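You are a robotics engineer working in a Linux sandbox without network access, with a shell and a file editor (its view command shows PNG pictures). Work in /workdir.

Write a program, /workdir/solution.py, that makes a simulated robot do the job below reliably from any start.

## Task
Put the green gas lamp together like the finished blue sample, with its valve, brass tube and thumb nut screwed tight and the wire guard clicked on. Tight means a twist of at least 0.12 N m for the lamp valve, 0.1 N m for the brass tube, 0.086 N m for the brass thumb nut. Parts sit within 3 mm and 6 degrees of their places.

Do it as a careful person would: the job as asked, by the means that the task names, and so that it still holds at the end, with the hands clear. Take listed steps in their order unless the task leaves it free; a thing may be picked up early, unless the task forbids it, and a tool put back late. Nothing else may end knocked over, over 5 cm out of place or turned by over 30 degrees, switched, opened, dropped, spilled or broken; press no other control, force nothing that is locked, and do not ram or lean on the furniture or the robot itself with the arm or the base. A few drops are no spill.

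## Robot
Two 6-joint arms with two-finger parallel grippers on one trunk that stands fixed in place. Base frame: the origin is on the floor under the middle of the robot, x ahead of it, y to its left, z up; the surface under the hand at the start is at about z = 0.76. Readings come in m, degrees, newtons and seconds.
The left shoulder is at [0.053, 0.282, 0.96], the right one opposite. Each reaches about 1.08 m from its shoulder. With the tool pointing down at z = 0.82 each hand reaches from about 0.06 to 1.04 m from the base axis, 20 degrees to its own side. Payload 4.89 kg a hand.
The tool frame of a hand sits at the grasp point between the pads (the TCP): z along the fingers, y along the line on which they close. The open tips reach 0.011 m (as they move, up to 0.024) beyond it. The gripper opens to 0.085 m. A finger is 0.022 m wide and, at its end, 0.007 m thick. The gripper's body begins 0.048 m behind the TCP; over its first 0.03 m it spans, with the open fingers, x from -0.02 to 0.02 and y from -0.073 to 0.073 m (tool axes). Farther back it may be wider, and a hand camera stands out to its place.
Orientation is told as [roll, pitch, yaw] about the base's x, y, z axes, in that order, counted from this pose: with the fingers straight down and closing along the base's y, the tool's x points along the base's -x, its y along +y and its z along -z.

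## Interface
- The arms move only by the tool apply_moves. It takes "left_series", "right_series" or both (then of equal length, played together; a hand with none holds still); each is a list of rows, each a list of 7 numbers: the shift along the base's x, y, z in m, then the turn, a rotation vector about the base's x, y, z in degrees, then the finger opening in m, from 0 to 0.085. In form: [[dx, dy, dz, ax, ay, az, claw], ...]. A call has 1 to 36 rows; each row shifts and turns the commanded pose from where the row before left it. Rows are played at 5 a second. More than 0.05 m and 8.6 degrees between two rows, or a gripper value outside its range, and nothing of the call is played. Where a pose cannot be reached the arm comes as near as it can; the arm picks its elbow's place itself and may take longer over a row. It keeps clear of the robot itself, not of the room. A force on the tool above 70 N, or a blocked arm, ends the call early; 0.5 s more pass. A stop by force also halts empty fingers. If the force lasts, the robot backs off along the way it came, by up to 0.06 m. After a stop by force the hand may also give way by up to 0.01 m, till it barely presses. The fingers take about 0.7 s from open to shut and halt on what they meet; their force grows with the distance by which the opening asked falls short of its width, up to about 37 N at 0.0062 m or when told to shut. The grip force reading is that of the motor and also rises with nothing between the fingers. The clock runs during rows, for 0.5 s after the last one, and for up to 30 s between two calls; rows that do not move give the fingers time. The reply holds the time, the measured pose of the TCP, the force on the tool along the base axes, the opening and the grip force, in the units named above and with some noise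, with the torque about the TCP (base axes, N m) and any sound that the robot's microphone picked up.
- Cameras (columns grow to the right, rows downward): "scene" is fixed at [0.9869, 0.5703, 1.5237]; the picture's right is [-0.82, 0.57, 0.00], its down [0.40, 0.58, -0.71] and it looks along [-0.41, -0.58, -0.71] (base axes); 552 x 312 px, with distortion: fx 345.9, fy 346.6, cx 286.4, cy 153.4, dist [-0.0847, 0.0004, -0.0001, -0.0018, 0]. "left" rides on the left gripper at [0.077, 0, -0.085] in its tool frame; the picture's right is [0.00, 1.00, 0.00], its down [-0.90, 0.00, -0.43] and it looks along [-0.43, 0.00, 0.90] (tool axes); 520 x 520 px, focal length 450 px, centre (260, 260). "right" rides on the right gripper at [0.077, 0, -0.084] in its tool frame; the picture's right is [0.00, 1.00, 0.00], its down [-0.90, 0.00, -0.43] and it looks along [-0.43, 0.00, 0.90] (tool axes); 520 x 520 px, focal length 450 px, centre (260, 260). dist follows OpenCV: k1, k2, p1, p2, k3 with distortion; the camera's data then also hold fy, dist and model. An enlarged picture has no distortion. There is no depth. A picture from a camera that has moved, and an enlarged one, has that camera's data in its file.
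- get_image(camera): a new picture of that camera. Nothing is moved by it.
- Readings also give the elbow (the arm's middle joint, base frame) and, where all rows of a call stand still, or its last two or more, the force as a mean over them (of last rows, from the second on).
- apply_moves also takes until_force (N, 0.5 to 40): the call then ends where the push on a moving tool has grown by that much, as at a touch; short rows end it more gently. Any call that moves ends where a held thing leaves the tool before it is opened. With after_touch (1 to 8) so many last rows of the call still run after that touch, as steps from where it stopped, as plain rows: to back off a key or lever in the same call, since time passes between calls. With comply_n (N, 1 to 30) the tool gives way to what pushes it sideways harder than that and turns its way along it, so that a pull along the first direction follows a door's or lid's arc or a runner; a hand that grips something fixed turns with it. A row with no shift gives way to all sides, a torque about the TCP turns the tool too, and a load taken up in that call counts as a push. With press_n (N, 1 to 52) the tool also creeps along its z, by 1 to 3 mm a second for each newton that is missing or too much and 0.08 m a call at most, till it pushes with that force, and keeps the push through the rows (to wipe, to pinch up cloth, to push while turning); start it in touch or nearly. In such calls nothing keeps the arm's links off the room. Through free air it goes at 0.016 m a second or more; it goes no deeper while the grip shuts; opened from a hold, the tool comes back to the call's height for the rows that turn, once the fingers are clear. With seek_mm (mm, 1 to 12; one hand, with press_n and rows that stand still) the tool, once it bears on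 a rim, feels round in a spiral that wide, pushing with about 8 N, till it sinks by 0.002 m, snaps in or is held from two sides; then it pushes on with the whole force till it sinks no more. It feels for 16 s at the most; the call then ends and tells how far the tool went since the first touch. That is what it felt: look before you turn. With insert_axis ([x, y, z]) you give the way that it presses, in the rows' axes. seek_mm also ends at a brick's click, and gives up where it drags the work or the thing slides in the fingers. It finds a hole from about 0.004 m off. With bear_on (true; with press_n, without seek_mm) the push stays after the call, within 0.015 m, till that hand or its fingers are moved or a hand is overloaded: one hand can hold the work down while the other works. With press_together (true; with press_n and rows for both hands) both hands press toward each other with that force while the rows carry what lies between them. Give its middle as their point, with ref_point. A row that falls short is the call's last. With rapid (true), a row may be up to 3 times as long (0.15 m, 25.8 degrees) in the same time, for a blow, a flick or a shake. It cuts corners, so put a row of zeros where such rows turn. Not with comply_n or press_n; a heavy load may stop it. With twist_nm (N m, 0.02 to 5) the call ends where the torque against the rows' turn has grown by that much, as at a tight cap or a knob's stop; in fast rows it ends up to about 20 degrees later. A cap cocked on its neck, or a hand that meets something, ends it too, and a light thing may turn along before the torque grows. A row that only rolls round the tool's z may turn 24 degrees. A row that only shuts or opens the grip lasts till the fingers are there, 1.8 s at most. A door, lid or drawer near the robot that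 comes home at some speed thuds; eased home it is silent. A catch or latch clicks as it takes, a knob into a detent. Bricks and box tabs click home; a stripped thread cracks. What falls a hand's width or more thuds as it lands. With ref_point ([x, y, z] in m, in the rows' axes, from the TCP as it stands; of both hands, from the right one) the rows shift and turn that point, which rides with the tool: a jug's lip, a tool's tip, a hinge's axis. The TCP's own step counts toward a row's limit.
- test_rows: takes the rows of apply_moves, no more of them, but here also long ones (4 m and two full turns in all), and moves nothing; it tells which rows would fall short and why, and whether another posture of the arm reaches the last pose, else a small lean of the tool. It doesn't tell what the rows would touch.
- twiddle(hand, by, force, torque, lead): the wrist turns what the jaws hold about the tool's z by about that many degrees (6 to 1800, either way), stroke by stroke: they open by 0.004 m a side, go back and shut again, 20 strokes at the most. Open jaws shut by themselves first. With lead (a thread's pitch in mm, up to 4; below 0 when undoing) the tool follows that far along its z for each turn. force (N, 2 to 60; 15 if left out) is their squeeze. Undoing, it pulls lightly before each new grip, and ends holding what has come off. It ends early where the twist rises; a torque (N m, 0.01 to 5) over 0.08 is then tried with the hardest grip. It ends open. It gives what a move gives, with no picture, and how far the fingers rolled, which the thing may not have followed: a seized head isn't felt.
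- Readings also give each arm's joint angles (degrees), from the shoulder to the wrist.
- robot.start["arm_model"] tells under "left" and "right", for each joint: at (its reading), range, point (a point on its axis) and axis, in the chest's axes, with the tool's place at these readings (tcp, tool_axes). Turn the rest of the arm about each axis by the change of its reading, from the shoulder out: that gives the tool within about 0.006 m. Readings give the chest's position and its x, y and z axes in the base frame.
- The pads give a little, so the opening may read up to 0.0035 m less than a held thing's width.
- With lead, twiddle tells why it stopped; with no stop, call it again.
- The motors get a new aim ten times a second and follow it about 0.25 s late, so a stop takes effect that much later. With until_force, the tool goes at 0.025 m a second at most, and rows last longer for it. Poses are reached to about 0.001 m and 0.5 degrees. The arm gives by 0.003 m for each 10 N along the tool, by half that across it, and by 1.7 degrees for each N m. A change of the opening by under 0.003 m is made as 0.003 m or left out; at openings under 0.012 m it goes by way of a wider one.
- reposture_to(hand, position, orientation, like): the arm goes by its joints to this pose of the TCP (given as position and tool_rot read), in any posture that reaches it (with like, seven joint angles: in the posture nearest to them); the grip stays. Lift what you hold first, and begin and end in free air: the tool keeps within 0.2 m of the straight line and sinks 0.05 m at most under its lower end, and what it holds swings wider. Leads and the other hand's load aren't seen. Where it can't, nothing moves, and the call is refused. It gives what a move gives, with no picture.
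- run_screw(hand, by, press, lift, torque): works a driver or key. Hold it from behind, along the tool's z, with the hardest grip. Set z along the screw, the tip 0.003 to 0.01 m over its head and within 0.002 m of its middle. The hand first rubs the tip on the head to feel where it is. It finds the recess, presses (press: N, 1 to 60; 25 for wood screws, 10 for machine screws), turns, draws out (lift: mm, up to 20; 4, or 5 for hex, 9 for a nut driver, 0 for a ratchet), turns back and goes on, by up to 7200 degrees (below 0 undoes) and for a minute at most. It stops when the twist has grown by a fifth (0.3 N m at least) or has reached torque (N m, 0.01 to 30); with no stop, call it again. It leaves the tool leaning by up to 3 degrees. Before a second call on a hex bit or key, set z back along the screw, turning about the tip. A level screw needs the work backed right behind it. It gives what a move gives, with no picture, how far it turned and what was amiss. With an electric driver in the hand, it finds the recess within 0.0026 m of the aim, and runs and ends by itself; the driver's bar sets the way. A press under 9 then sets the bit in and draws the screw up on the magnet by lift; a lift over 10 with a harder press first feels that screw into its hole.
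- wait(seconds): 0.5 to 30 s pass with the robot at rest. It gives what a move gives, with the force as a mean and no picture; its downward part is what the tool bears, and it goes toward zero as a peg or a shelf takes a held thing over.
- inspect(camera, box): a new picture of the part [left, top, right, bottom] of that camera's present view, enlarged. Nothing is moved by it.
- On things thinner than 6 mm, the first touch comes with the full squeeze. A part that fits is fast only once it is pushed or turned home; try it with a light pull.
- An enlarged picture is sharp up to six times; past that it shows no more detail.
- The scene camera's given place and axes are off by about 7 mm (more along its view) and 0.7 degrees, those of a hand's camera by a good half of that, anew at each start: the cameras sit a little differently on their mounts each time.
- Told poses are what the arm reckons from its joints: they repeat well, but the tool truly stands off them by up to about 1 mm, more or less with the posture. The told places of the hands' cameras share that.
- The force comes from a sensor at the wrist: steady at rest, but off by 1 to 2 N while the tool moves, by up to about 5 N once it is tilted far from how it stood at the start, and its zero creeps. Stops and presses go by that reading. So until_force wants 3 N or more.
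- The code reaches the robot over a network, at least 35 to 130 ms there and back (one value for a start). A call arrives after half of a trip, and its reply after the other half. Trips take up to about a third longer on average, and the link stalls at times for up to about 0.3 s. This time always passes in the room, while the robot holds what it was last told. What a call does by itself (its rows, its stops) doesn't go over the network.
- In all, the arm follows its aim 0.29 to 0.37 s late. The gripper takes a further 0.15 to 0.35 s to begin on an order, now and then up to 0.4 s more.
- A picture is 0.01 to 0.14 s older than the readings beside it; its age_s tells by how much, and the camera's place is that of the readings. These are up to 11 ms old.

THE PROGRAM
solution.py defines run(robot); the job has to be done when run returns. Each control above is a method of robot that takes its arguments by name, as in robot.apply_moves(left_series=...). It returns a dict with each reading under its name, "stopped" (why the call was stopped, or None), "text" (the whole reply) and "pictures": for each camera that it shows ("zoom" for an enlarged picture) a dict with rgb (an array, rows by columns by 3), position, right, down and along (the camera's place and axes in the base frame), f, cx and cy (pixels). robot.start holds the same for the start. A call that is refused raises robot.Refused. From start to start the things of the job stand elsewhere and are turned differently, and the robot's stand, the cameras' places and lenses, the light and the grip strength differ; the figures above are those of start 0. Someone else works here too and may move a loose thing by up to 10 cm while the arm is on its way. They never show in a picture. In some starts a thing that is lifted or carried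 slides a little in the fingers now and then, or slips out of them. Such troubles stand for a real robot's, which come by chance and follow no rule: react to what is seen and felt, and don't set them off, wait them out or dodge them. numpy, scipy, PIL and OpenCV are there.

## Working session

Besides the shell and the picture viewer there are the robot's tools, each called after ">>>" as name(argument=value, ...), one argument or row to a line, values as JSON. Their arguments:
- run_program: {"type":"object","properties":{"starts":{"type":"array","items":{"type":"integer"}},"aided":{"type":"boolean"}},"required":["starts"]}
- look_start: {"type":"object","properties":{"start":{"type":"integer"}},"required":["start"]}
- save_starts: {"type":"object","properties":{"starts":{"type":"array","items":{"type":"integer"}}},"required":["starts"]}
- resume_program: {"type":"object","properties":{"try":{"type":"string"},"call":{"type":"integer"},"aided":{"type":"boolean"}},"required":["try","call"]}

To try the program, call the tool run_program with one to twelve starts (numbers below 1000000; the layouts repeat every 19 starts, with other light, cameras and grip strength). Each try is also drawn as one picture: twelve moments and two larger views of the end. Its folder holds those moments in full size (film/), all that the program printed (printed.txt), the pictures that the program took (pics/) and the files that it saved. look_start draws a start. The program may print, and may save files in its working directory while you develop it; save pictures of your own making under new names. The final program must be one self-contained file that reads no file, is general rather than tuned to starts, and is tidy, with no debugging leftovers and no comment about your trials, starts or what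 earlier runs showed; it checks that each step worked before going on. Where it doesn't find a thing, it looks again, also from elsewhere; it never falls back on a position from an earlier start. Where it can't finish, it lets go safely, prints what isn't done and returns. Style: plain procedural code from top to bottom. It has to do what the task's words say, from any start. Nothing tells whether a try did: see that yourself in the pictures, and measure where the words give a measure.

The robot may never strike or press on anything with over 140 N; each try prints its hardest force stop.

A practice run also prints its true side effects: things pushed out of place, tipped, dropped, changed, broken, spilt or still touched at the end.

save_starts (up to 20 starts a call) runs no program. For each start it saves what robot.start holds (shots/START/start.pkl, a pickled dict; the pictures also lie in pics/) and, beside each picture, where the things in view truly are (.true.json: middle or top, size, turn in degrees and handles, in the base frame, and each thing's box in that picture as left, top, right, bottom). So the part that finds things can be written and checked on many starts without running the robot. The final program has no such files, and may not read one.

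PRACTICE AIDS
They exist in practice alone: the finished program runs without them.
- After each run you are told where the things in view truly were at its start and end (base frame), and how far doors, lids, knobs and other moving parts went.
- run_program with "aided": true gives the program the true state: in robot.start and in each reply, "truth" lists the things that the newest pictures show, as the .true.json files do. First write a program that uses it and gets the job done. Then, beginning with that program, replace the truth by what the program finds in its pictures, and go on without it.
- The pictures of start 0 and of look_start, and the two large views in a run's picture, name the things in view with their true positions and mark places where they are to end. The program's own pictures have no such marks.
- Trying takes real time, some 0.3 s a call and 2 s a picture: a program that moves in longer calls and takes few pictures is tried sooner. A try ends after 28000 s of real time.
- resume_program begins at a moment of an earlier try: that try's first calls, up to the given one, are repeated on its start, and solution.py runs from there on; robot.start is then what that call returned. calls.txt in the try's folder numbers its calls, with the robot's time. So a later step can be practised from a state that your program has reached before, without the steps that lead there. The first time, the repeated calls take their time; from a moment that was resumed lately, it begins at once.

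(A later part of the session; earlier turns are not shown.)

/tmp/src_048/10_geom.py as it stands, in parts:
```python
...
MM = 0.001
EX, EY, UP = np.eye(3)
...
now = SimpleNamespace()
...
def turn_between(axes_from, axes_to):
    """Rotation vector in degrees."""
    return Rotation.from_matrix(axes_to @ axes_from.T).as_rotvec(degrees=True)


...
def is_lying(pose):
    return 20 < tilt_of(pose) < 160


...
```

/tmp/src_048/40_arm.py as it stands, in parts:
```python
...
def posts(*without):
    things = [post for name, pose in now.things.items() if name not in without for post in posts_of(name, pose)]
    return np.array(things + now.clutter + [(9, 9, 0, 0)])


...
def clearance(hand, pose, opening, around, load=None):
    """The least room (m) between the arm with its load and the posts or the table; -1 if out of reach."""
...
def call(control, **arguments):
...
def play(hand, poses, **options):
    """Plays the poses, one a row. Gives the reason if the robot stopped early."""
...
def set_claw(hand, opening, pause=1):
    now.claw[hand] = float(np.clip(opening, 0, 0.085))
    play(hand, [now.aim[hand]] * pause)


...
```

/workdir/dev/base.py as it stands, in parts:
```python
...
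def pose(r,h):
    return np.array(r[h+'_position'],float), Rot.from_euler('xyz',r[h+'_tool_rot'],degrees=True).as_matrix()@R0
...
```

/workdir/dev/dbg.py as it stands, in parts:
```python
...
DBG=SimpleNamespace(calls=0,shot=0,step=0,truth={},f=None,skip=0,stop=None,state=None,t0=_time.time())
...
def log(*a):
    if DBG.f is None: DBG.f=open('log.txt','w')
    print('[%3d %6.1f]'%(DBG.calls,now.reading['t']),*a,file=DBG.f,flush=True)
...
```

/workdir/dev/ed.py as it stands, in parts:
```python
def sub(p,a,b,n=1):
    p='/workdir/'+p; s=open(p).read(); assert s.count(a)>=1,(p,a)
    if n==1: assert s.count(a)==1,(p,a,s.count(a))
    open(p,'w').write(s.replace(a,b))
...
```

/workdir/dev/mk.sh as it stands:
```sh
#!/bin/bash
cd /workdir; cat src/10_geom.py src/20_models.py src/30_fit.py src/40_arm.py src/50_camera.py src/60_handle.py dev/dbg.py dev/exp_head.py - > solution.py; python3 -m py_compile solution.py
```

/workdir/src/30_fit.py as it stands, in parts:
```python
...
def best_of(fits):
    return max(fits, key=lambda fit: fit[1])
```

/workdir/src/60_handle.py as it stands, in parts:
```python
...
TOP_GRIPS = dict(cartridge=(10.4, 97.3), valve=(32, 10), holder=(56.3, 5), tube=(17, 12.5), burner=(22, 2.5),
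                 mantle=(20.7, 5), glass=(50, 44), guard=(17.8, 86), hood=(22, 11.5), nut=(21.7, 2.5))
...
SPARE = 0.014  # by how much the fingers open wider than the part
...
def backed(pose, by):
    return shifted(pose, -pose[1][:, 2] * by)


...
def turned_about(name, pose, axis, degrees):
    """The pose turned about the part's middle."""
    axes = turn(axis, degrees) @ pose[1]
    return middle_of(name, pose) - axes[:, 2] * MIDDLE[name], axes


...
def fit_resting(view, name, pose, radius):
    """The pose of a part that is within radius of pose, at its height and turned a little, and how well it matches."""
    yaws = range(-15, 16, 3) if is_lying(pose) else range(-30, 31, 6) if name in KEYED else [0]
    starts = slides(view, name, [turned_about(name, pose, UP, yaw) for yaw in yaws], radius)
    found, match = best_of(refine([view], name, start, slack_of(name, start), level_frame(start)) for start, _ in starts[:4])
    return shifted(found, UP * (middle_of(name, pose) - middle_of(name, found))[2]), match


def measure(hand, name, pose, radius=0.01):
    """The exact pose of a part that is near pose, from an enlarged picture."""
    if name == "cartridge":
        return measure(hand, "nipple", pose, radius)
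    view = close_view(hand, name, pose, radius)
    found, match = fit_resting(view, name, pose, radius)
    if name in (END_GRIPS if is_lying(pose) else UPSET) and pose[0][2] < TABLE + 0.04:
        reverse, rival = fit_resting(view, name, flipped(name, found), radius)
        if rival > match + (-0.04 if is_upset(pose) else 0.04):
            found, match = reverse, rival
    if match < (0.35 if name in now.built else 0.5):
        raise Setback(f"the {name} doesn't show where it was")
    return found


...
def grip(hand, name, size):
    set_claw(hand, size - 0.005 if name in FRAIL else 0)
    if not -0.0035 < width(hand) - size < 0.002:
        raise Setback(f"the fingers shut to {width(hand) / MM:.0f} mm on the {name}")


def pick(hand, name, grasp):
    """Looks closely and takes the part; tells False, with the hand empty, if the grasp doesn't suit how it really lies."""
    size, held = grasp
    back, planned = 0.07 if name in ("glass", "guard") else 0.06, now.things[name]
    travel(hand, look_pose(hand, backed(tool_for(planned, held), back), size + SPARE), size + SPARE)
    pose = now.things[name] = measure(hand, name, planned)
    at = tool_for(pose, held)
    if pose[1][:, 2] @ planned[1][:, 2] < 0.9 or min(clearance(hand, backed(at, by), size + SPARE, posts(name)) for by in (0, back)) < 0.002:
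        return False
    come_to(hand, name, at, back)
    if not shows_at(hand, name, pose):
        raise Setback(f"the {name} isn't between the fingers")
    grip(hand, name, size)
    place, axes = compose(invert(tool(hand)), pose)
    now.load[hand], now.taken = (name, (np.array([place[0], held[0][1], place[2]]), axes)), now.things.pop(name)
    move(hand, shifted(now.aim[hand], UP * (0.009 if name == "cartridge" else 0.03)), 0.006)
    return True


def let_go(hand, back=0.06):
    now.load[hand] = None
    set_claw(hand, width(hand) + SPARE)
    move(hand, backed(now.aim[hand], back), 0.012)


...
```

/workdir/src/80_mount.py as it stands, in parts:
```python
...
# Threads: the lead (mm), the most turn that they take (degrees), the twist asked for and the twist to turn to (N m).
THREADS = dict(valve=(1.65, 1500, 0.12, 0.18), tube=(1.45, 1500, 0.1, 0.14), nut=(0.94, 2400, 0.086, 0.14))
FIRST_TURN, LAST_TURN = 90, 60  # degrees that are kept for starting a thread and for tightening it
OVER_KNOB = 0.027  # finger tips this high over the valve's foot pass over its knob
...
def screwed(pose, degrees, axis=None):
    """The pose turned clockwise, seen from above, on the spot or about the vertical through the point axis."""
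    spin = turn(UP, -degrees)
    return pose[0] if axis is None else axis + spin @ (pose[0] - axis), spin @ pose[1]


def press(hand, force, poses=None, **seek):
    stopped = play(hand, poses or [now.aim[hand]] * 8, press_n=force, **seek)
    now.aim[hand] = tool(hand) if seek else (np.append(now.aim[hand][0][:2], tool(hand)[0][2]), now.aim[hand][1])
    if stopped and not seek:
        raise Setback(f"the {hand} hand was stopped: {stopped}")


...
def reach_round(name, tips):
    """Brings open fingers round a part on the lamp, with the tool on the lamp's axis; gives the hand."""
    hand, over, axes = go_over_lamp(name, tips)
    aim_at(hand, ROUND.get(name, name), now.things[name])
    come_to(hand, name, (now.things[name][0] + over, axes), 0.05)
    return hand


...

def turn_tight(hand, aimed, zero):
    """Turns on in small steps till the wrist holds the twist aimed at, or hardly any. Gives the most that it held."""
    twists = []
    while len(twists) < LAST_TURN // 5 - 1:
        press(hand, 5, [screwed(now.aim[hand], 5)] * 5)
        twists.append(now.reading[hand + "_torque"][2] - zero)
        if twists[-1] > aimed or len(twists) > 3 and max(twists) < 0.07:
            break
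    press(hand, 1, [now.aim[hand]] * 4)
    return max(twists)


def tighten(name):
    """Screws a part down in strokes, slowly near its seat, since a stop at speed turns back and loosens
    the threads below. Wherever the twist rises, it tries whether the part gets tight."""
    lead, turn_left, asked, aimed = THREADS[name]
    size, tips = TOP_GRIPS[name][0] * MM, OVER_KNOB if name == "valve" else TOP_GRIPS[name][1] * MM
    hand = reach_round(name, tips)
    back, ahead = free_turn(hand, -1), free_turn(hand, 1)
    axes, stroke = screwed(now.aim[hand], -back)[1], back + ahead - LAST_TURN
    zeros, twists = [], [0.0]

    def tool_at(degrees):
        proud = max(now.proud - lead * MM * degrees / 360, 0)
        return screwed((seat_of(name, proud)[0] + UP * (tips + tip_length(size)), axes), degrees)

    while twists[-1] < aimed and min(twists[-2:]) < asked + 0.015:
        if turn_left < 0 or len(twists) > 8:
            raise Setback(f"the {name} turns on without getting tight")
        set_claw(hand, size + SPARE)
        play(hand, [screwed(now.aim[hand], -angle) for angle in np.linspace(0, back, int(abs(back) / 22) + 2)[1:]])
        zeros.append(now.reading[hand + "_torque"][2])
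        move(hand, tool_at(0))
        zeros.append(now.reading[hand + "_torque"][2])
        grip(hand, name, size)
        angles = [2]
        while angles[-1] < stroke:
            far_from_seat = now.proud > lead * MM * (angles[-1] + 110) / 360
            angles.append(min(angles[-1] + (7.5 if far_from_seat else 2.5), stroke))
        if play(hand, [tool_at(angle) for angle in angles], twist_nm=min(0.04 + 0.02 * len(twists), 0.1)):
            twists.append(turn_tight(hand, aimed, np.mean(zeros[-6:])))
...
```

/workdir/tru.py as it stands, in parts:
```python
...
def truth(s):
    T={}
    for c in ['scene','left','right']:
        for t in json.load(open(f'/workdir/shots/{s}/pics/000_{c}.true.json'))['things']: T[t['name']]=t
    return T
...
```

```bash
cd /workdir && cp -r src /tmp/src_054 && PYTHONPATH=dev python3 - <<'E'
from ed import *
p='src/80_mount.py'
sub(p,"valve=(1.65, 1500, 0.12, 0.18), tube=(1.45, 1500, 0.1, 0.14), nut=(0.94, 2400, 0.086, 0.14)","valve=(1.65, 1500, 0.12, 0.17), tube=(1.45, 1500, 0.1, 0.145), nut=(0.94, 2400, 0.086, 0.14)")
s=open(p).read()
a=s.index('def turn_tight'); b=s.index('def tighten')
s=s[:a]+'''def turn_tight(hand, aimed, zero):
    """Turns on in small steps till the wrist holds the twist aimed at, or hardly any. Gives the most
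    that it held as a mean over three steps."""
    twists, held = [], 0.0
    while held < aimed and len(twists) < (LAST_TURN // 4 - 1 if max(twists + [0]) > 0.07 else 5):
        press(hand, 5, [screwed(now.aim[hand], 4)] * 5)
        twists.append(now.reading[hand + "_torque"][2] - zero)
        held = max(held, sum(twists[-3:]) / 3)
    press(hand, 1, [now.aim[hand]] * 4)
    return held


'''+s[b:]
open(p,'w').write(s)
sub(p,'''        set_claw(hand, size + SPARE)
        play(hand, [screwed(now.aim[hand], -angle) for angle in np.linspace(0, back, int(abs(back) / 22) + 2)[1:]])
        zeros.append(now.reading[hand + "_torque"][2])
''','''        set_claw(hand, size + SPARE)
        zeros.append(now.reading[hand + "_torque"][2])
        play(hand, [screwed(now.aim[hand], -angle) for angle in np.linspace(0, back, int(abs(back) / 22) + 2)[1:]])
''')
E
cat > exp/undo.py <<'E'

_tighten2=tighten
def tighten(name):
    _tighten2(name)
    if name!='nut' and DBG.calls%2: return
    size, tips = TOP_GRIPS[name][0] * MM, OVER_KNOB if name == "valve" else TOP_GRIPS[name][1] * MM
    hand=reach_round(name,tips); z=np.mean([call('wait',seconds=1)[hand+'_torque'][2] for _ in range(3)]); grip(hand,name,size); out=[]
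    def yaws():
        now.robot.get_image(camera=hand); return '/'.join('%d'%DBG.truth[n]['yaw'] for n in ('cartridge','valve','holder','tube','nut') if n in now.built)
    y0=yaws()
    for k in range(12):
        press(hand,3,[screwed(now.aim[hand],-2)]*3); out.append('%.2f'%(z-now.reading[hand+'_torque'][2]))
    log('UNDO',name,' '.join(out),'yaws',y0,yaws()); press(hand,1,[now.aim[hand]]*4); let_go(hand,0.05)
    _tighten2(name)
E
python3 dev/build.py dbg extra=exp/undo.py; python3 dev/lg.py runs/054_start87 0 235 | grep -vE "feel|apply_moves" | cut -c1-220 | sed -n 12,90p
```

```text
2047 lines
33 o006 sighting burner [0.6941 -0.2261 0.7596] d [0.1 0.2 -0.4] [0. -0. -0.] m 0.95 cpu 0.4 true [0.694, -0.226, 0.77] tilt 0
36 o007 sighting burner [0.6941 -0.2261 0.76] d [0.1 0.2 0.] [-0. -0. -0.] m 0.91 cpu 0.4 true [0.694, -0.226, 0.77] tilt 0
39 o008 sighting burner [0.6943 -0.2259 0.7594] d [0.3 0.4 -0.6] [0. -0. -0.] m 0.92 cpu 0.3 true [0.694, -0.226, 0.77] tilt 0
41 o009 sighting burner [0.6943 -0.226 0.7599] d [0.3 0.3 -0.1] [-0. -0. -0.] m 0.90 cpu 0.3 true [0.694, -0.226, 0.77] tilt 0
44 o010 sighting burner [0.6939 -0.2262 0.7598] d [-0.2 0.1 -0.2] [-0. -0. -0.] m 0.88 cpu 0.3 true [0.694, -0.226, 0.77] tilt 0
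44 calibrate -> right [73.49 -4.17 -84.87] [-20.34 -19.93 87.93]
44 calibrate -> shift [-3.1 3.4 1.4] rot [-0.27 0.36 -0.34] res [0.11 0.08] depth [-0.4 -0.2 -0.3 -0.2 -0.2 -0.3 0.1 -0.8 -0. -0.1]
44 STEP 3 calibrate (left,) real 200
49 mv l {until_force: 3.5} [0.68, 0.1597, 0.7843] yaw -0.1 F [0.0, 0.1, 1.6] w 0.0199
51 mv l {until_force: 3.5} [0.68, 0.1596, 0.7843] yaw -0.1 F [0.1, -0.2, 1.2] w 0.0199
52 touch_table -> left rise 0.00
55 o011 sighting hood [0.8782 0.136 0.7591] d [2.3 0.2 -0.8] [-0. 0. 0.] m 0.85 cpu 0.3 true [0.877, 0.137, 0.771] tilt 0
58 o012 sighting hood [0.8793 0.1361 0.7598] d [1.1 0.2 -0.2] [-0. 0. -0.] m 0.89 cpu 0.3 true [0.877, 0.137, 0.771] tilt 0
60 o013 sighting hood [0.8785 0.1398 0.7596] d [-1.6 3.5 -0.4] [-0. 0. 0.] m 0.91 cpu 0.3 true [0.877, 0.137, 0.771] tilt 0
62 o014 sighting hood [0.8775 0.1371 0.7593] d [0.2 0.1 -0.7] [-0. -0. 0.] m 0.90 cpu 0.3 true [0.877, 0.137, 0.771] tilt 0
65 o015 sighting hood [0.8775 0.137 0.7594] d [0.1 -0.1 -0.6] [0. -0. -0.] m 0.90 cpu 0.3 true [0.877, 0.137, 0.771] tilt 0
68 o016 sighting hood [0.8774 0.1372 0.7595] d [0.1 0.1 -0.5] [-0. -0. -0.] m 0.95 cpu 0.3 true [0.877, 0.137, 0.771] tilt 0
71 o017 sighting hood [0.8775 0.1371 0.7595] d [0.2 0. -0.5] [-0. -0. -0.] m 0.88 cpu 0.3 true [0.877, 0.137, 0.771] tilt 0
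73 o018 sighting hood [0.8777 0.1372 0.76] d [0.4 0.1 0.] [-0. -0. 0.] m 0.90 cpu 0.3 true [0.877, 0.137, 0.771] tilt 0
76 o019 sighting hood [0.8776 0.1371 0.76] d [0.2 0.1 -0.] [0. 0. 0.] m 0.87 cpu 0.3 true [0.877, 0.137, 0.771] tilt 0
76 calibrate -> left [80.42 1.16 -84.21] [-20.47 -20.3 88.36]
76 calibrate -> shift [0.5 -2.9 -0.9] rot [-0.51 0.12 0.04] res [0.07 0.06] depth [-0.4 -0.3 0.1 -0. 0. 0.1 -0.1 0.2 0.2]
76 STEP 4 survey () real 247
85 table [0.635 1.155 -0.655 0.445] sample [896 -240] | cartridge [728 14] | hood [878 137] err 1 | valve [771 -311] L err 6 | holder [893 -27] err 1 | mantle [742 -225] err 1 | tube [695 -109] L err 1 | nut [790 
85 STEP 5 bring_cartridge () real 376
85 choose_spot -> [0.7282 0.0144 0.76] from [0.7282 0.0144 0.76] blocking []
85 STEP 6 make_room (valve,) real 377
85 STEP 7 make_room (holder,) real 377
85 STEP 8 make_room (tube,) real 377
85 STEP 9 make_room (burner,) real 377
85 STEP 10 make_room (mantle,) real 377
85 STEP 11 make_room (glass,) real 377
85 STEP 12 make_room (guard,) real 377
85 STEP 13 make_room (hood,) real 377
85 STEP 14 make_room (nut,) real 377
85 STEP 15 mount (valve,) real 377
85 put_on valve
85 pick right valve [0.756 -0.298 0.776] tilt 90 head -42 lean 20
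89 o020 measure valve [0.7561 -0.2973 0.7754] d [-0. -0.1 -0.3] [-4. 3. -2.] m 0.72 0.62 0.58 0.52 0.23 0.25 0.33 0.24 cpu 1.4 true [0.776, -0.308, 0.774] tilt 90
92 o021 shows_at valve True [0.7562 -0.2972 0.7753] d [0.1 0.2 -0.5] [-1. 2. 0.] m 0.73 0.73 0.24 0.26 cpu 0.2 true [0.776, -0.308, 0.774] tilt 90
94 pick -> True w 44.9
94 set_down [0.75 -0.335 0.76] tilt 0 head 180
96 o022 check_hold valve True m [0.65 0.66 0.66 0.67 0.66] moved [0.2 -0.4 -0.] rot [-1.8 -0.1 0.9] held [-15.2 6.4 17.6] fit [0.7513 -0.3357 0.7956] true [0.745, -0.336, 0.817] tilt 0
98 mv r {until_force: 4} [0.7448, -0.3473, 0.7816] yaw -81.9 F [2.0, -4.7, -0.1] w 0.0449
101 o023 shows_at neck True [0.7502 -0.3356 0.7603] d [0.3 -0.8 0.3] [0. 0. 0.] m 0.76 0.76 0.75 0.75 cpu 0.2
101 pick right valve [0.75 -0.335 0.76] tilt 0 head 180 lean 0
105 o024 measure valve [0.7507 -0.336 0.7596] d [0.7 -1. -0.4] [0. -0. -1.] m 0.61 0.58 0.53 0.39 cpu 0.7 true [0.744, -0.336, 0.781] tilt 0
108 o025 shows_at neck True [0.7507 -0.3363 0.7601] d [-0.2 -0.3 0.1] [-0. -0. 0.] m 0.75 0.75 0.70 0.34 cpu 0.2
110 mv r {} [0.7505, -0.3362, 0.823] yaw -1.0 F [-0.2, -0.1, -0.9] T [0.01, -0.02, -0.01] w 0.0207 stopped in row 8 (right hand): the held thing left the tool
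110 PRINT Setback: the valve has slipped out of the fingers.
110 empty_hands
122 table [0.64 1.155 -0.66 0.445] sample [894 -240] | cartridge [729 14] | hood [879 137] err 2 | valve [762 -338] err 6 | holder [893 -27] err 0 | tube [695 -110] L err 1 | mantle [741 -225] err 0 | nut [789 -215
122 put_on valve
122 pick right valve [0.762 -0.338 0.76] tilt 0 head -143 lean 0
127 o026 measure valve [0.7628 -0.3343 0.7599] d [0.6 3.2 0.] [-0. -0. -30.] m 0.00 0.00 0.00 0.00 cpu 0.7 true [0.729, -0.421, 0.781] tilt 0
127 PRINT Setback: the valve doesnt show where it was.
127 empty_hands
138 table [0.63 1.155 -0.575 0.445] sample [895 -241] | cartridge [728 15] | hood [878 137] err 1 | valve [733 -417] err 6 | holder [894 -27] err 1 | mantle [742 -224] err 1 | tube [696 -109] L err 2 | nut [789 -21
138 put_on valve
138 pick right valve [0.733 -0.417 0.76] tilt 0 head -40 lean 0
143 o027 measure valve [0.7338 -0.4161 0.7595] d [0.6 1.3 -0.5] [-0. -0. 19.] m 0.41 0.41 0.41 0.41 cpu 0.7 true [0.729, -0.421, 0.781] tilt 0
143 PRINT Setback: the valve doesnt show where it was.
143 empty_hands
154 table [0.63 1.155 -0.68 0.45] sample [895 -240] | cartridge [728 14] | hood [878 137] err 1 | valve [734 -417] err 7 | holder [894 -27] err 1 | tube [695 -110] L err 2 | mantle [742 -225] err 1 | nut [790 -215]
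154 put_on valve
154 pick right valve [0.734 -0.417 0.76] tilt 0 head -143 lean 0
159 o028 measure valve [0.7334 -0.4164 0.7598] d [-0.7 0.5 -0.1] [-0. 0. 1.] m 0.62 0.54 0.50 0.49 cpu 0.7 true [0.729, -0.421, 0.781] tilt 0
162 o029 shows_at neck True [0.7333 -0.4161 0.7602] d [-0. 0.4 0.3] [-0. 0. 0.] m 0.78 0.79 0.37 0.35 cpu 0.2
164 pick -> True w 31.6
167 o030 measure nipple [0.7275 0.0151 0.7601] d [-0.8 0.8 0.1] [-0. -0. 0.] m 0.81 0.81 0.10 cpu 0.1
168 o031 check_hold valve True m [0.23 0.58 0.66 0.67 0.66] moved [1.3 -0.1 7.6] rot [-0.2 4.3 -3.4] held [1.5 -0.1 41.3] fit [0.7277 0.0682 0.8707] true [0.729, 0.076, 0.892] tilt 5
168 PRINT Setback: the valve sits askew in the fingers.
168 empty_hands
169 set_down [0.735 -0.41 0.76] tilt 0 head -30
172 o032 check_hold valve True m [0.66 0.65 0.67 0.66 0.65] moved [-0. 0. 0.] rot [-0.1 0.1 -0.4] held [1.5 -0.1 41.4] fit [0.7346 -0.4089 0.7949] true [0.74, -0.412, 0.817] tilt 0
174 mv r {until_force: 4} [0.7336, -0.4096, 0.8008] yaw -18.6 F [-0.9, -0.3, 0.2] w 0.0312
177 o033 shows_at neck True [0.7351 -0.4103 0.7602] d [0.1 -0.2 0.2] [-0. -0. -0.] m 0.73 0.73 0.37 0.74 cpu 0.2
187 table [0.63 1.155 -0.625 0.445] sample [896 -240] | cartridge [728 15] | hood [878 137] err 1 | valve [736 -410] err 6 | holder [894 -27] err 1 | mantle [742 -225] err 1 | tube [696 -109] L err 2 | nut [790 -21
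190 o034 measure neck [0.7222 0.0167 0.8606] d [-6.2 1.4 0.1] [-0. -0. 0.] m 0.25 0.16 0.14 cpu 0.2
```

```bash
cd /workdir && PYTHONPATH=dev python3 - <<'E'
from ed import *
p='src/60_handle.py'
sub(p,'''            found, match = reverse, rival
''','''            found, match = reverse, rival
    if name == "valve" and not is_lying(pose) and match < 0.55:
        found, match = best_of(fit_resting(view, name, turned_about(name, pose, UP, yaw), radius) for yaw in range(0, 360, 60))
''')
sub(p,'''    if pose[1][:, 2] @ planned[1][:, 2] < 0.9 or min(clearance(hand, backed(at, by), size + SPARE, posts(name)) for by in (0, back)) < 0.002:
        return False
''','''    room = min(clearance(hand, backed(at, by), size + SPARE, posts(name)) for by in (0, back))
    if room < 0.002 or np.linalg.norm(turn_between(planned[1], pose[1])) > 35:
        return False
''')
E
cat src/75_plan.py; python3 dev/build.py dbg extra=exp/undo.py; python3 dev/lg.py runs/054_start87 186 235 | grep -vE "feel|apply_moves" | cut -c1-200 | head -20
```

```text
# ---------------------------------------------------------------- arranging the parts on the table

STAND = 0.095  # the radius that the cartridge's feet take up


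def loose_parts():
    return [name for name in ORDER if name in now.things and name not in now.built]


def lamp_before(name):
    """Posts for the lamp at the work spot, as it will be when this part's turn comes."""
    parts = ["cartridge"] + ORDER[:ORDER.index(name)]
    return [post for part in parts for post in posts_of(part, (now.spot + UP * SEAT[part], now.things["cartridge"][1]))]


def lane_to(spot):
    """Posts for the room that the cartridge needs on its way to spot."""
    start, axes = now.things["cartridge"]
    low = np.array([post for post in posts_of("cartridge", (start, axes)) if post[3] < TABLE + 0.03])
    steps = np.linspace(0, spot - start, int(gap(spot, start) / 0.012) + 1)[1:]
    return np.vstack([low + [*step[:2], 0, 0] for step in steps] + [(*spot[:2], STAND, TABLE)])


def room_beside(found, lane):
    """The least level distance between two sets of posts."""
    found = np.array(found)
    return (distances(np.c_[found[:, :2], np.zeros(len(found))], lane) - found[:, 2]).min()


def in_the_way(spot):
    lane = lane_to(spot)
    return [name for name in loose_parts() if room_beside(posts_of(name, now.things[name]), lane) < 0.005]


def choose_spot():
    """Where to build the lamp: both hands reach down on it there, and little has to be cleared away."""
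    start, fixed = now.things["cartridge"][0], posts("cartridge", *ORDER)
    fixed, best = fixed[(fixed[:, 3] > TABLE + 0.015) | (fixed[:, 0] > 2)], None
    for spot in [start] + [at for at in cells(0.01).reshape(-1, 3) if inset(at) > 0.07 and abs(at[1]) < 0.2 and at[0] < 0.85]:
        if min(joints_for(hand, (spot + UP * 0.35, tool_axes(0)))[2] for hand in SIDE) < LIMITS[2, 0] + 2:
            continue
        cost = 0.5 * len(in_the_way(spot)) + 60 * max(0.135 - distances(spot[None] + UP * 0.05, fixed)[0], 0)
        if spot is not start:
            cost += 1 + 3 * gap(spot, start) + 20 * max(0.1 - inset(spot), 0) + 300 * max(0.008 - room_beside(fixed, lane_to(spot)), 0)
        if best is None or cost < best[0]:
            best = cost, spot
    if best is None:
        raise Setback("no place to build the lamp")
    return best[1]


def free_spots(name, near):
    """(cost, place) for some places where the part can be put down, well apart from one another."""
    size = max(r for r, _ in STEPS[name]) * MM + 0.012 * (name == "valve")
    grid = cells(0.015).reshape(-1, 3)
    grid = grid[[inset(at) > size + 0.02 and abs(at[1]) < 0.5 and reach_to(at) < 0.87 for at in grid]]
    room = distances(grid, np.vstack([posts(name), lane_to(now.spot)])) - size
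    costs = 0.3 * np.maximum(0.06 - room, 0) + 0.02 * np.hypot(*(grid - near).T[:2]) + 0.1 * np.maximum(0.07 - np.array([inset(at) for at in grid]), 0)
    chosen = []
    for index in np.argsort(costs):
        if room[index] > 0.012 and len(chosen) < 16 and all(gap(grid[index], at) > 0.05 for _, at in chosen):
            chosen.append((costs[index], grid[index]))
    return chosen


def on_table(name, axes):
    """The pose with these axes in which the part touches the table, with its middle over the origin."""
    lowest = np.vstack(hull_of(SHAPES[name], (np.zeros(3), axes)))[:, 2].min()
    return -UP * lowest - axes[:, 2] * [1, 1, 0] * MIDDLE[name], axes


def moves_of(name, pose, options, righting):
    """(hand, grasp, where the part is let go, how it then rests), the best first. If righting, it comes to
    stand; one that is upside down is leant so far over that it falls on its foot. Else it rests as it did."""
    around, toppling, usable, plans = posts(name), righting and is_upset(pose), [], {}
    barred = np.vstack([around, lane_to(now.spot)])
    for ease, hand, grasp in options:
        rest = on_table(name, tool_axes(0, TOPPLE[1]) @ grasp[1][1] if toppling else np.eye(3) if righting else pose[1])
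        if tool_for(rest, grasp[1])[1][2, 2] < -0.2 and (tilt_of(rest) < 75 or not righting):
            usable.append((ease, hand, grasp, rest))
    spots = free_spots(name, middle_of(name, pose)) if usable else []
    for (ease, hand, grasp, rest), (cost, spot), yaw in product(usable[:12], spots, range(0, 360, 30)):
        target = compose((spot, turn(UP, yaw)), rest)
        there = ease_of(hand, grasp, target, around)
        if there is not None and room_beside(posts_of(name, target), barred) > 0.008:
            outcome = (spot, np.eye(3)) if toppling else target
            kind = *spot, yaw * (name in KEYED or is_lying(outcome))
            plans.setdefault(kind, []).append((min(ease, there) + 0.3 * (ease + there) - cost, hand, grasp, target, outcome))
    return [plan[1:] for plan in best_first(best_first(alike)[0] for alike in plans.values())]


def is_handy(name, pose):
    """Whether the part can be taken on from there when its turn comes: straight down, or to be stood up."""
    around = np.vstack([posts(name, "cartridge"), lamp_before(name)])
    if tilt_of(pose) < 20:
        return any((ease_of(hand, grasp, pose, around) or 0) > 0.004 for grasp in top_grasps(name, pose) for hand in SIDE)
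    grasps = upset_grasps(name, pose, TOPPLE[:1]) if is_upset(pose) else side_grasps(name, pose, (30, 40, 50))
    options = [option for option in ranked(grasps, pose, around) if option[0] > 0.004]
    return any(is_handy(name, outcome) for *_, outcome in moves_of(name, pose, options[:3], True))


def best_move(name, pose, options):
    """(hand, grasp, where to let go) that leaves the part standing, or else resting in a better place; None if there is none."""
    for righting in (True, False) if tilt_of(pose) > 20 else (True,):
        for hand, grasp, target, outcome in moves_of(name, pose, options, righting):
            if is_handy(name, outcome):
                return hand, grasp, target
    return None


def plan_move(name, *without):
    pose = now.things[name]
    return best_move(name, pose, ranked(any_grasps(name, pose), pose, posts(name, *without)))


def pushers(name, way, length):
    """(room, hand, start, end) for some ways to push the part that far along the table with shut fingers."""
    middle, own = middle_of(name, now.things[name]), np.array(posts_of(name, now.things[name]))
    rear = middle - way * ((middle[:2] - own[:, :2]) @ way[:2] + own[:, 2]).max()
    everything, others = posts(), posts(name)
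    for hand, (yaw, toward, lean, apart) in product(SIDE, now.chance.uniform([0, 0, 0, 0.008], [360, 360, 55, 0.03], (300, 4))):
        axes = turn(heading(toward), lean) @ tool_axes(yaw)
        start = rear - way * apart - axes[:, 2] * tip_length(0), axes
        start = shifted(start, UP * (0.002 - tip_height(start, 0)))
        end, room = shifted(start, way * (length + apart - 0.008)), 0.01
        for pose, around in [(backed(start, by), everything) for by in (0, 0.03, 0.06)] + [(at, others) for at in line(start, end, 0.03)]:
            room = min(room, clearance(hand, pose, 0, around)) if room > 0.002 else room
        if room > 0.002:
            yield room - strain(hand, start) - 0.006 * np.sin(np.radians(lean)), hand, start, end


def outcome_of_push(pose, way, length):
    """How a push shifts a part. One that lies rolls across its axis till the fingers slide off it, unless it is pushed end on."""
    along, across, _ = level_frame(pose).T
    if not is_lying(pose) or abs(way @ across) < 0.25:
        return way * length
    return across * (way @ across) * min(length, 0.03 / max(abs(way @ along), 0.01))


def plan_push(name):
    """(hand, start, end) of a push after which the part can be taken, or at least lies nearer; None if there is none."""
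    pose, around, options = now.things[name], posts(name), []
    own, middle = np.array(posts_of(name, pose)), middle_of(name, pose)
    for angle, length in product(range(0, 360, 20), (0.04, 0.07, 0.1)):
        way = level_frame(pose) @ heading(angle + 10)
        by = outcome_of_push(pose, way, length)
        lane = np.vstack([own + [*by[:2] * share, 0, 0] for share in np.linspace(0.2, 1, 9)])
        moved, edge = shifted(pose, by), inset(middle + by)
        if room_beside(lane, around) < min(room_beside(own, around), 0.004) - 0.003 or edge < 0.02:
            continue
        grasps = ranked(any_grasps(name, moved)[::1 if is_lying(pose) else 5], moved, around)
        if len(grasps) > 1 or reach_to(middle + by) < max(reach_to(middle) - 0.02, 0.8):
            merit = min(len(grasps), 10) + 50 * min(room_beside(posts_of(name, moved), around), 0.06) + 200 * min(edge, 0.06)
            options.append((merit - 20 * length + now.chance.uniform(0, 2), way, length))
    return next((plan[1:] for _, way, length in best_first(options) for plan in best_first(pushers(name, way, length))), None)


def push(hand, name, start, end):
    travel(hand, backed(start, 0.06), 0.004)
    come_to(hand, name, start, 0.06)
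    feel(hand, end, 6, 0.003)
    move(hand, between(now.aim[hand], start, 0.1))
    move(hand, backed(now.aim[hand], 0.04), 0.01)
    survey()


def relocate(name):
    """Moves a part to a handy place. If it is hemmed in, a neighbour is moved instead, or it is pushed out."""
    own = np.array(posts_of(name, now.things[name]))
    near = [part for part in loose_parts() if part != name and room_beside(posts_of(part, now.things[part]), own) < 0.05]
    part, plan = name, plan_move(name)
    if not plan and near and plan_move(name, *near):
        near.sort(key=lambda part: room_beside(posts_of(part, now.things[part]), own))
        part, plan = next(((part, plan) for part, plan in zip(near, map(plan_move, near)) if plan), (name, None))
    if plan:
        if pick(plan[0], part, plan[1]):
            set_down(plan[0], plan[2])
        return
    plan = plan_push(name)
    if not plan:
        raise Setback(f"no way to move the {name}")
    push(plan[0], name, *plan[1:])


def bring_cartridge():
    now.spot = choose_spot()
    for _ in range(10):
        if in_the_way(now.spot):
            relocate(in_the_way(now.spot)[0])
    if in_the_way(now.spot):
        raise Setback("the cartridge's way doesn't get clear")
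    pose, around = now.things["cartridge"], posts("cartridge")
    if gap(pose[0], now.spot) == 0:
        return
    target = now.spot, pose[1]
    for _, hand, grasp in ranked(any_grasps("cartridge", pose), pose, around):
        if all(ease_of(hand, grasp, between(pose, target, share), around) for share in (0.25, 0.5, 0.75, 1)):
            if not pick(hand, "cartridge", grasp):
                continue
            set_down(hand, target)
            now.spot = now.things["cartridge"][0]
            return
    raise Setback("no way to carry the cartridge")


def make_room(name):
    """Moves a part away while that is easy, if the growing lamp would come to bar the way to it."""
    for _ in range(4):
        pose, around = pose_of(name), np.vstack([posts("cartridge", *ORDER), lamp_before(name)])
        if any((ease_of(hand, grasp, pose, around) or 0) > 0.003 for grasp in any_grasps(name, pose) for hand in SIDE):
            return
        relocate(name)


def fetch(name):
    """Gets the part upright into a hand that points straight down; gives that hand."""
    for _ in range(8):
        pose = pose_of(name)
        options = ranked(top_grasps(name, pose), pose, posts(name)) if tilt_of(pose) < 20 else []
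        if not options:
            relocate(name)
        elif pick(options[0][1], name, options[0][2]):
            return options[0][1]
    raise Setback(f"the {name} doesn't come to stand where a hand can take it")
2050 lines
187 table [0.63 1.155 -0.625 0.445] sample [896 -240] | cartridge [728 15] | hood [878 137] err 1 | valve [736 -410] err 6 | holder [894 -27] err 1 | mantle [742 -225] err 1 | tube [696 -109] L err 2 
190 o034 measure neck [0.7222 0.0167 0.8606] d [-6.2 1.4 0.1] [-0. -0. 0.] m 0.25 0.16 0.14 cpu 0.2
190 is_on_lamp -> False
190 put_on valve
190 pick right valve [0.736 -0.41 0.76] tilt 0 head -37 lean 0
195 o035 measure valve [0.7354 -0.4102 0.7598] d [-0.8 0.2 -0.1] [-0. -0. 7.] m 0.60 0.60 0.46 0.44 cpu 0.7 true [0.741, -0.414, 0.781] tilt 0
198 o036 shows_at neck True [0.7351 -0.4101 0.7599] d [-0.3 0.1 -0.] [-0. -0. 0.] m 0.72 0.72 0.74 0.33 cpu 0.2
200 pick -> True w 32.0
203 o037 measure nipple [0.7277 0.0153 0.76] d [-0.7 -0. 0.] [-0. 0. 0.] m 0.86 0.87 0.11 cpu 0.1
204 o038 check_hold valve True m [0.54 0.55 0.54 0.54 0.2] moved [0.2 -0.1 0.1] rot [0.1 -0.1 0.4] held [-0.1 -0.1 34.6] fit [0.7482 0.0667 0.8779] true [0.751, 0.072, 0.9] tilt 0
206 mv r {until_force: 4} [0.7274, 0.0151, 0.8937] yaw 69.9 F [1.0, -1.0, 0.1] w 0.032
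      twists 0.03
208 mv r {press_n: 1} [0.7274, 0.0151, 0.8934] yaw -19.7 F [0.9, -2.5, 0.3] T [0.05, -0.12, 0.04] w 0.032
211 o039 shows_at neck True [0.7274 0.0148 0.8599] d [-0.3 -0.4 -0.6] [-0. -0. 0.] m 0.76 0.76 0.54 0.55 cpu 0.3
211 tighten valve cartridge -1.0 valve 70.0
213 o040 measure neck [0.7275 0.0149 0.8598] d [-0.1 -0.4 -0.7] [-0. -0. 0.] m 0.65 0.30 0.21 cpu 0.2
220 mv r {twist_nm: 0.06} [0.7274, 0.0152, 0.9101] yaw -74.6 F [-0.7, -0.5, -0.1] T [0.06, -0.12, 0.03] w 0.0316
221 mv r {twist_nm: 0.06} [0.7274, 0.0153, 0.9101] yaw -80.2 F [-0.6, 0.0, 0.1] T [-0.01, -0.09, 0.04] w 0.0316
226 mv r {twist_nm: 0.06} [0.7275, 0.015, 0.9104] yaw 171.4 F [-0.3, -0.3, 0.5] T [0.08, -0.13, 0.0] w 0.0316 stopped in row 5 (right hand): the torque grew by the amount asked
      twists 0.04 0.02 0.03 0.04
```

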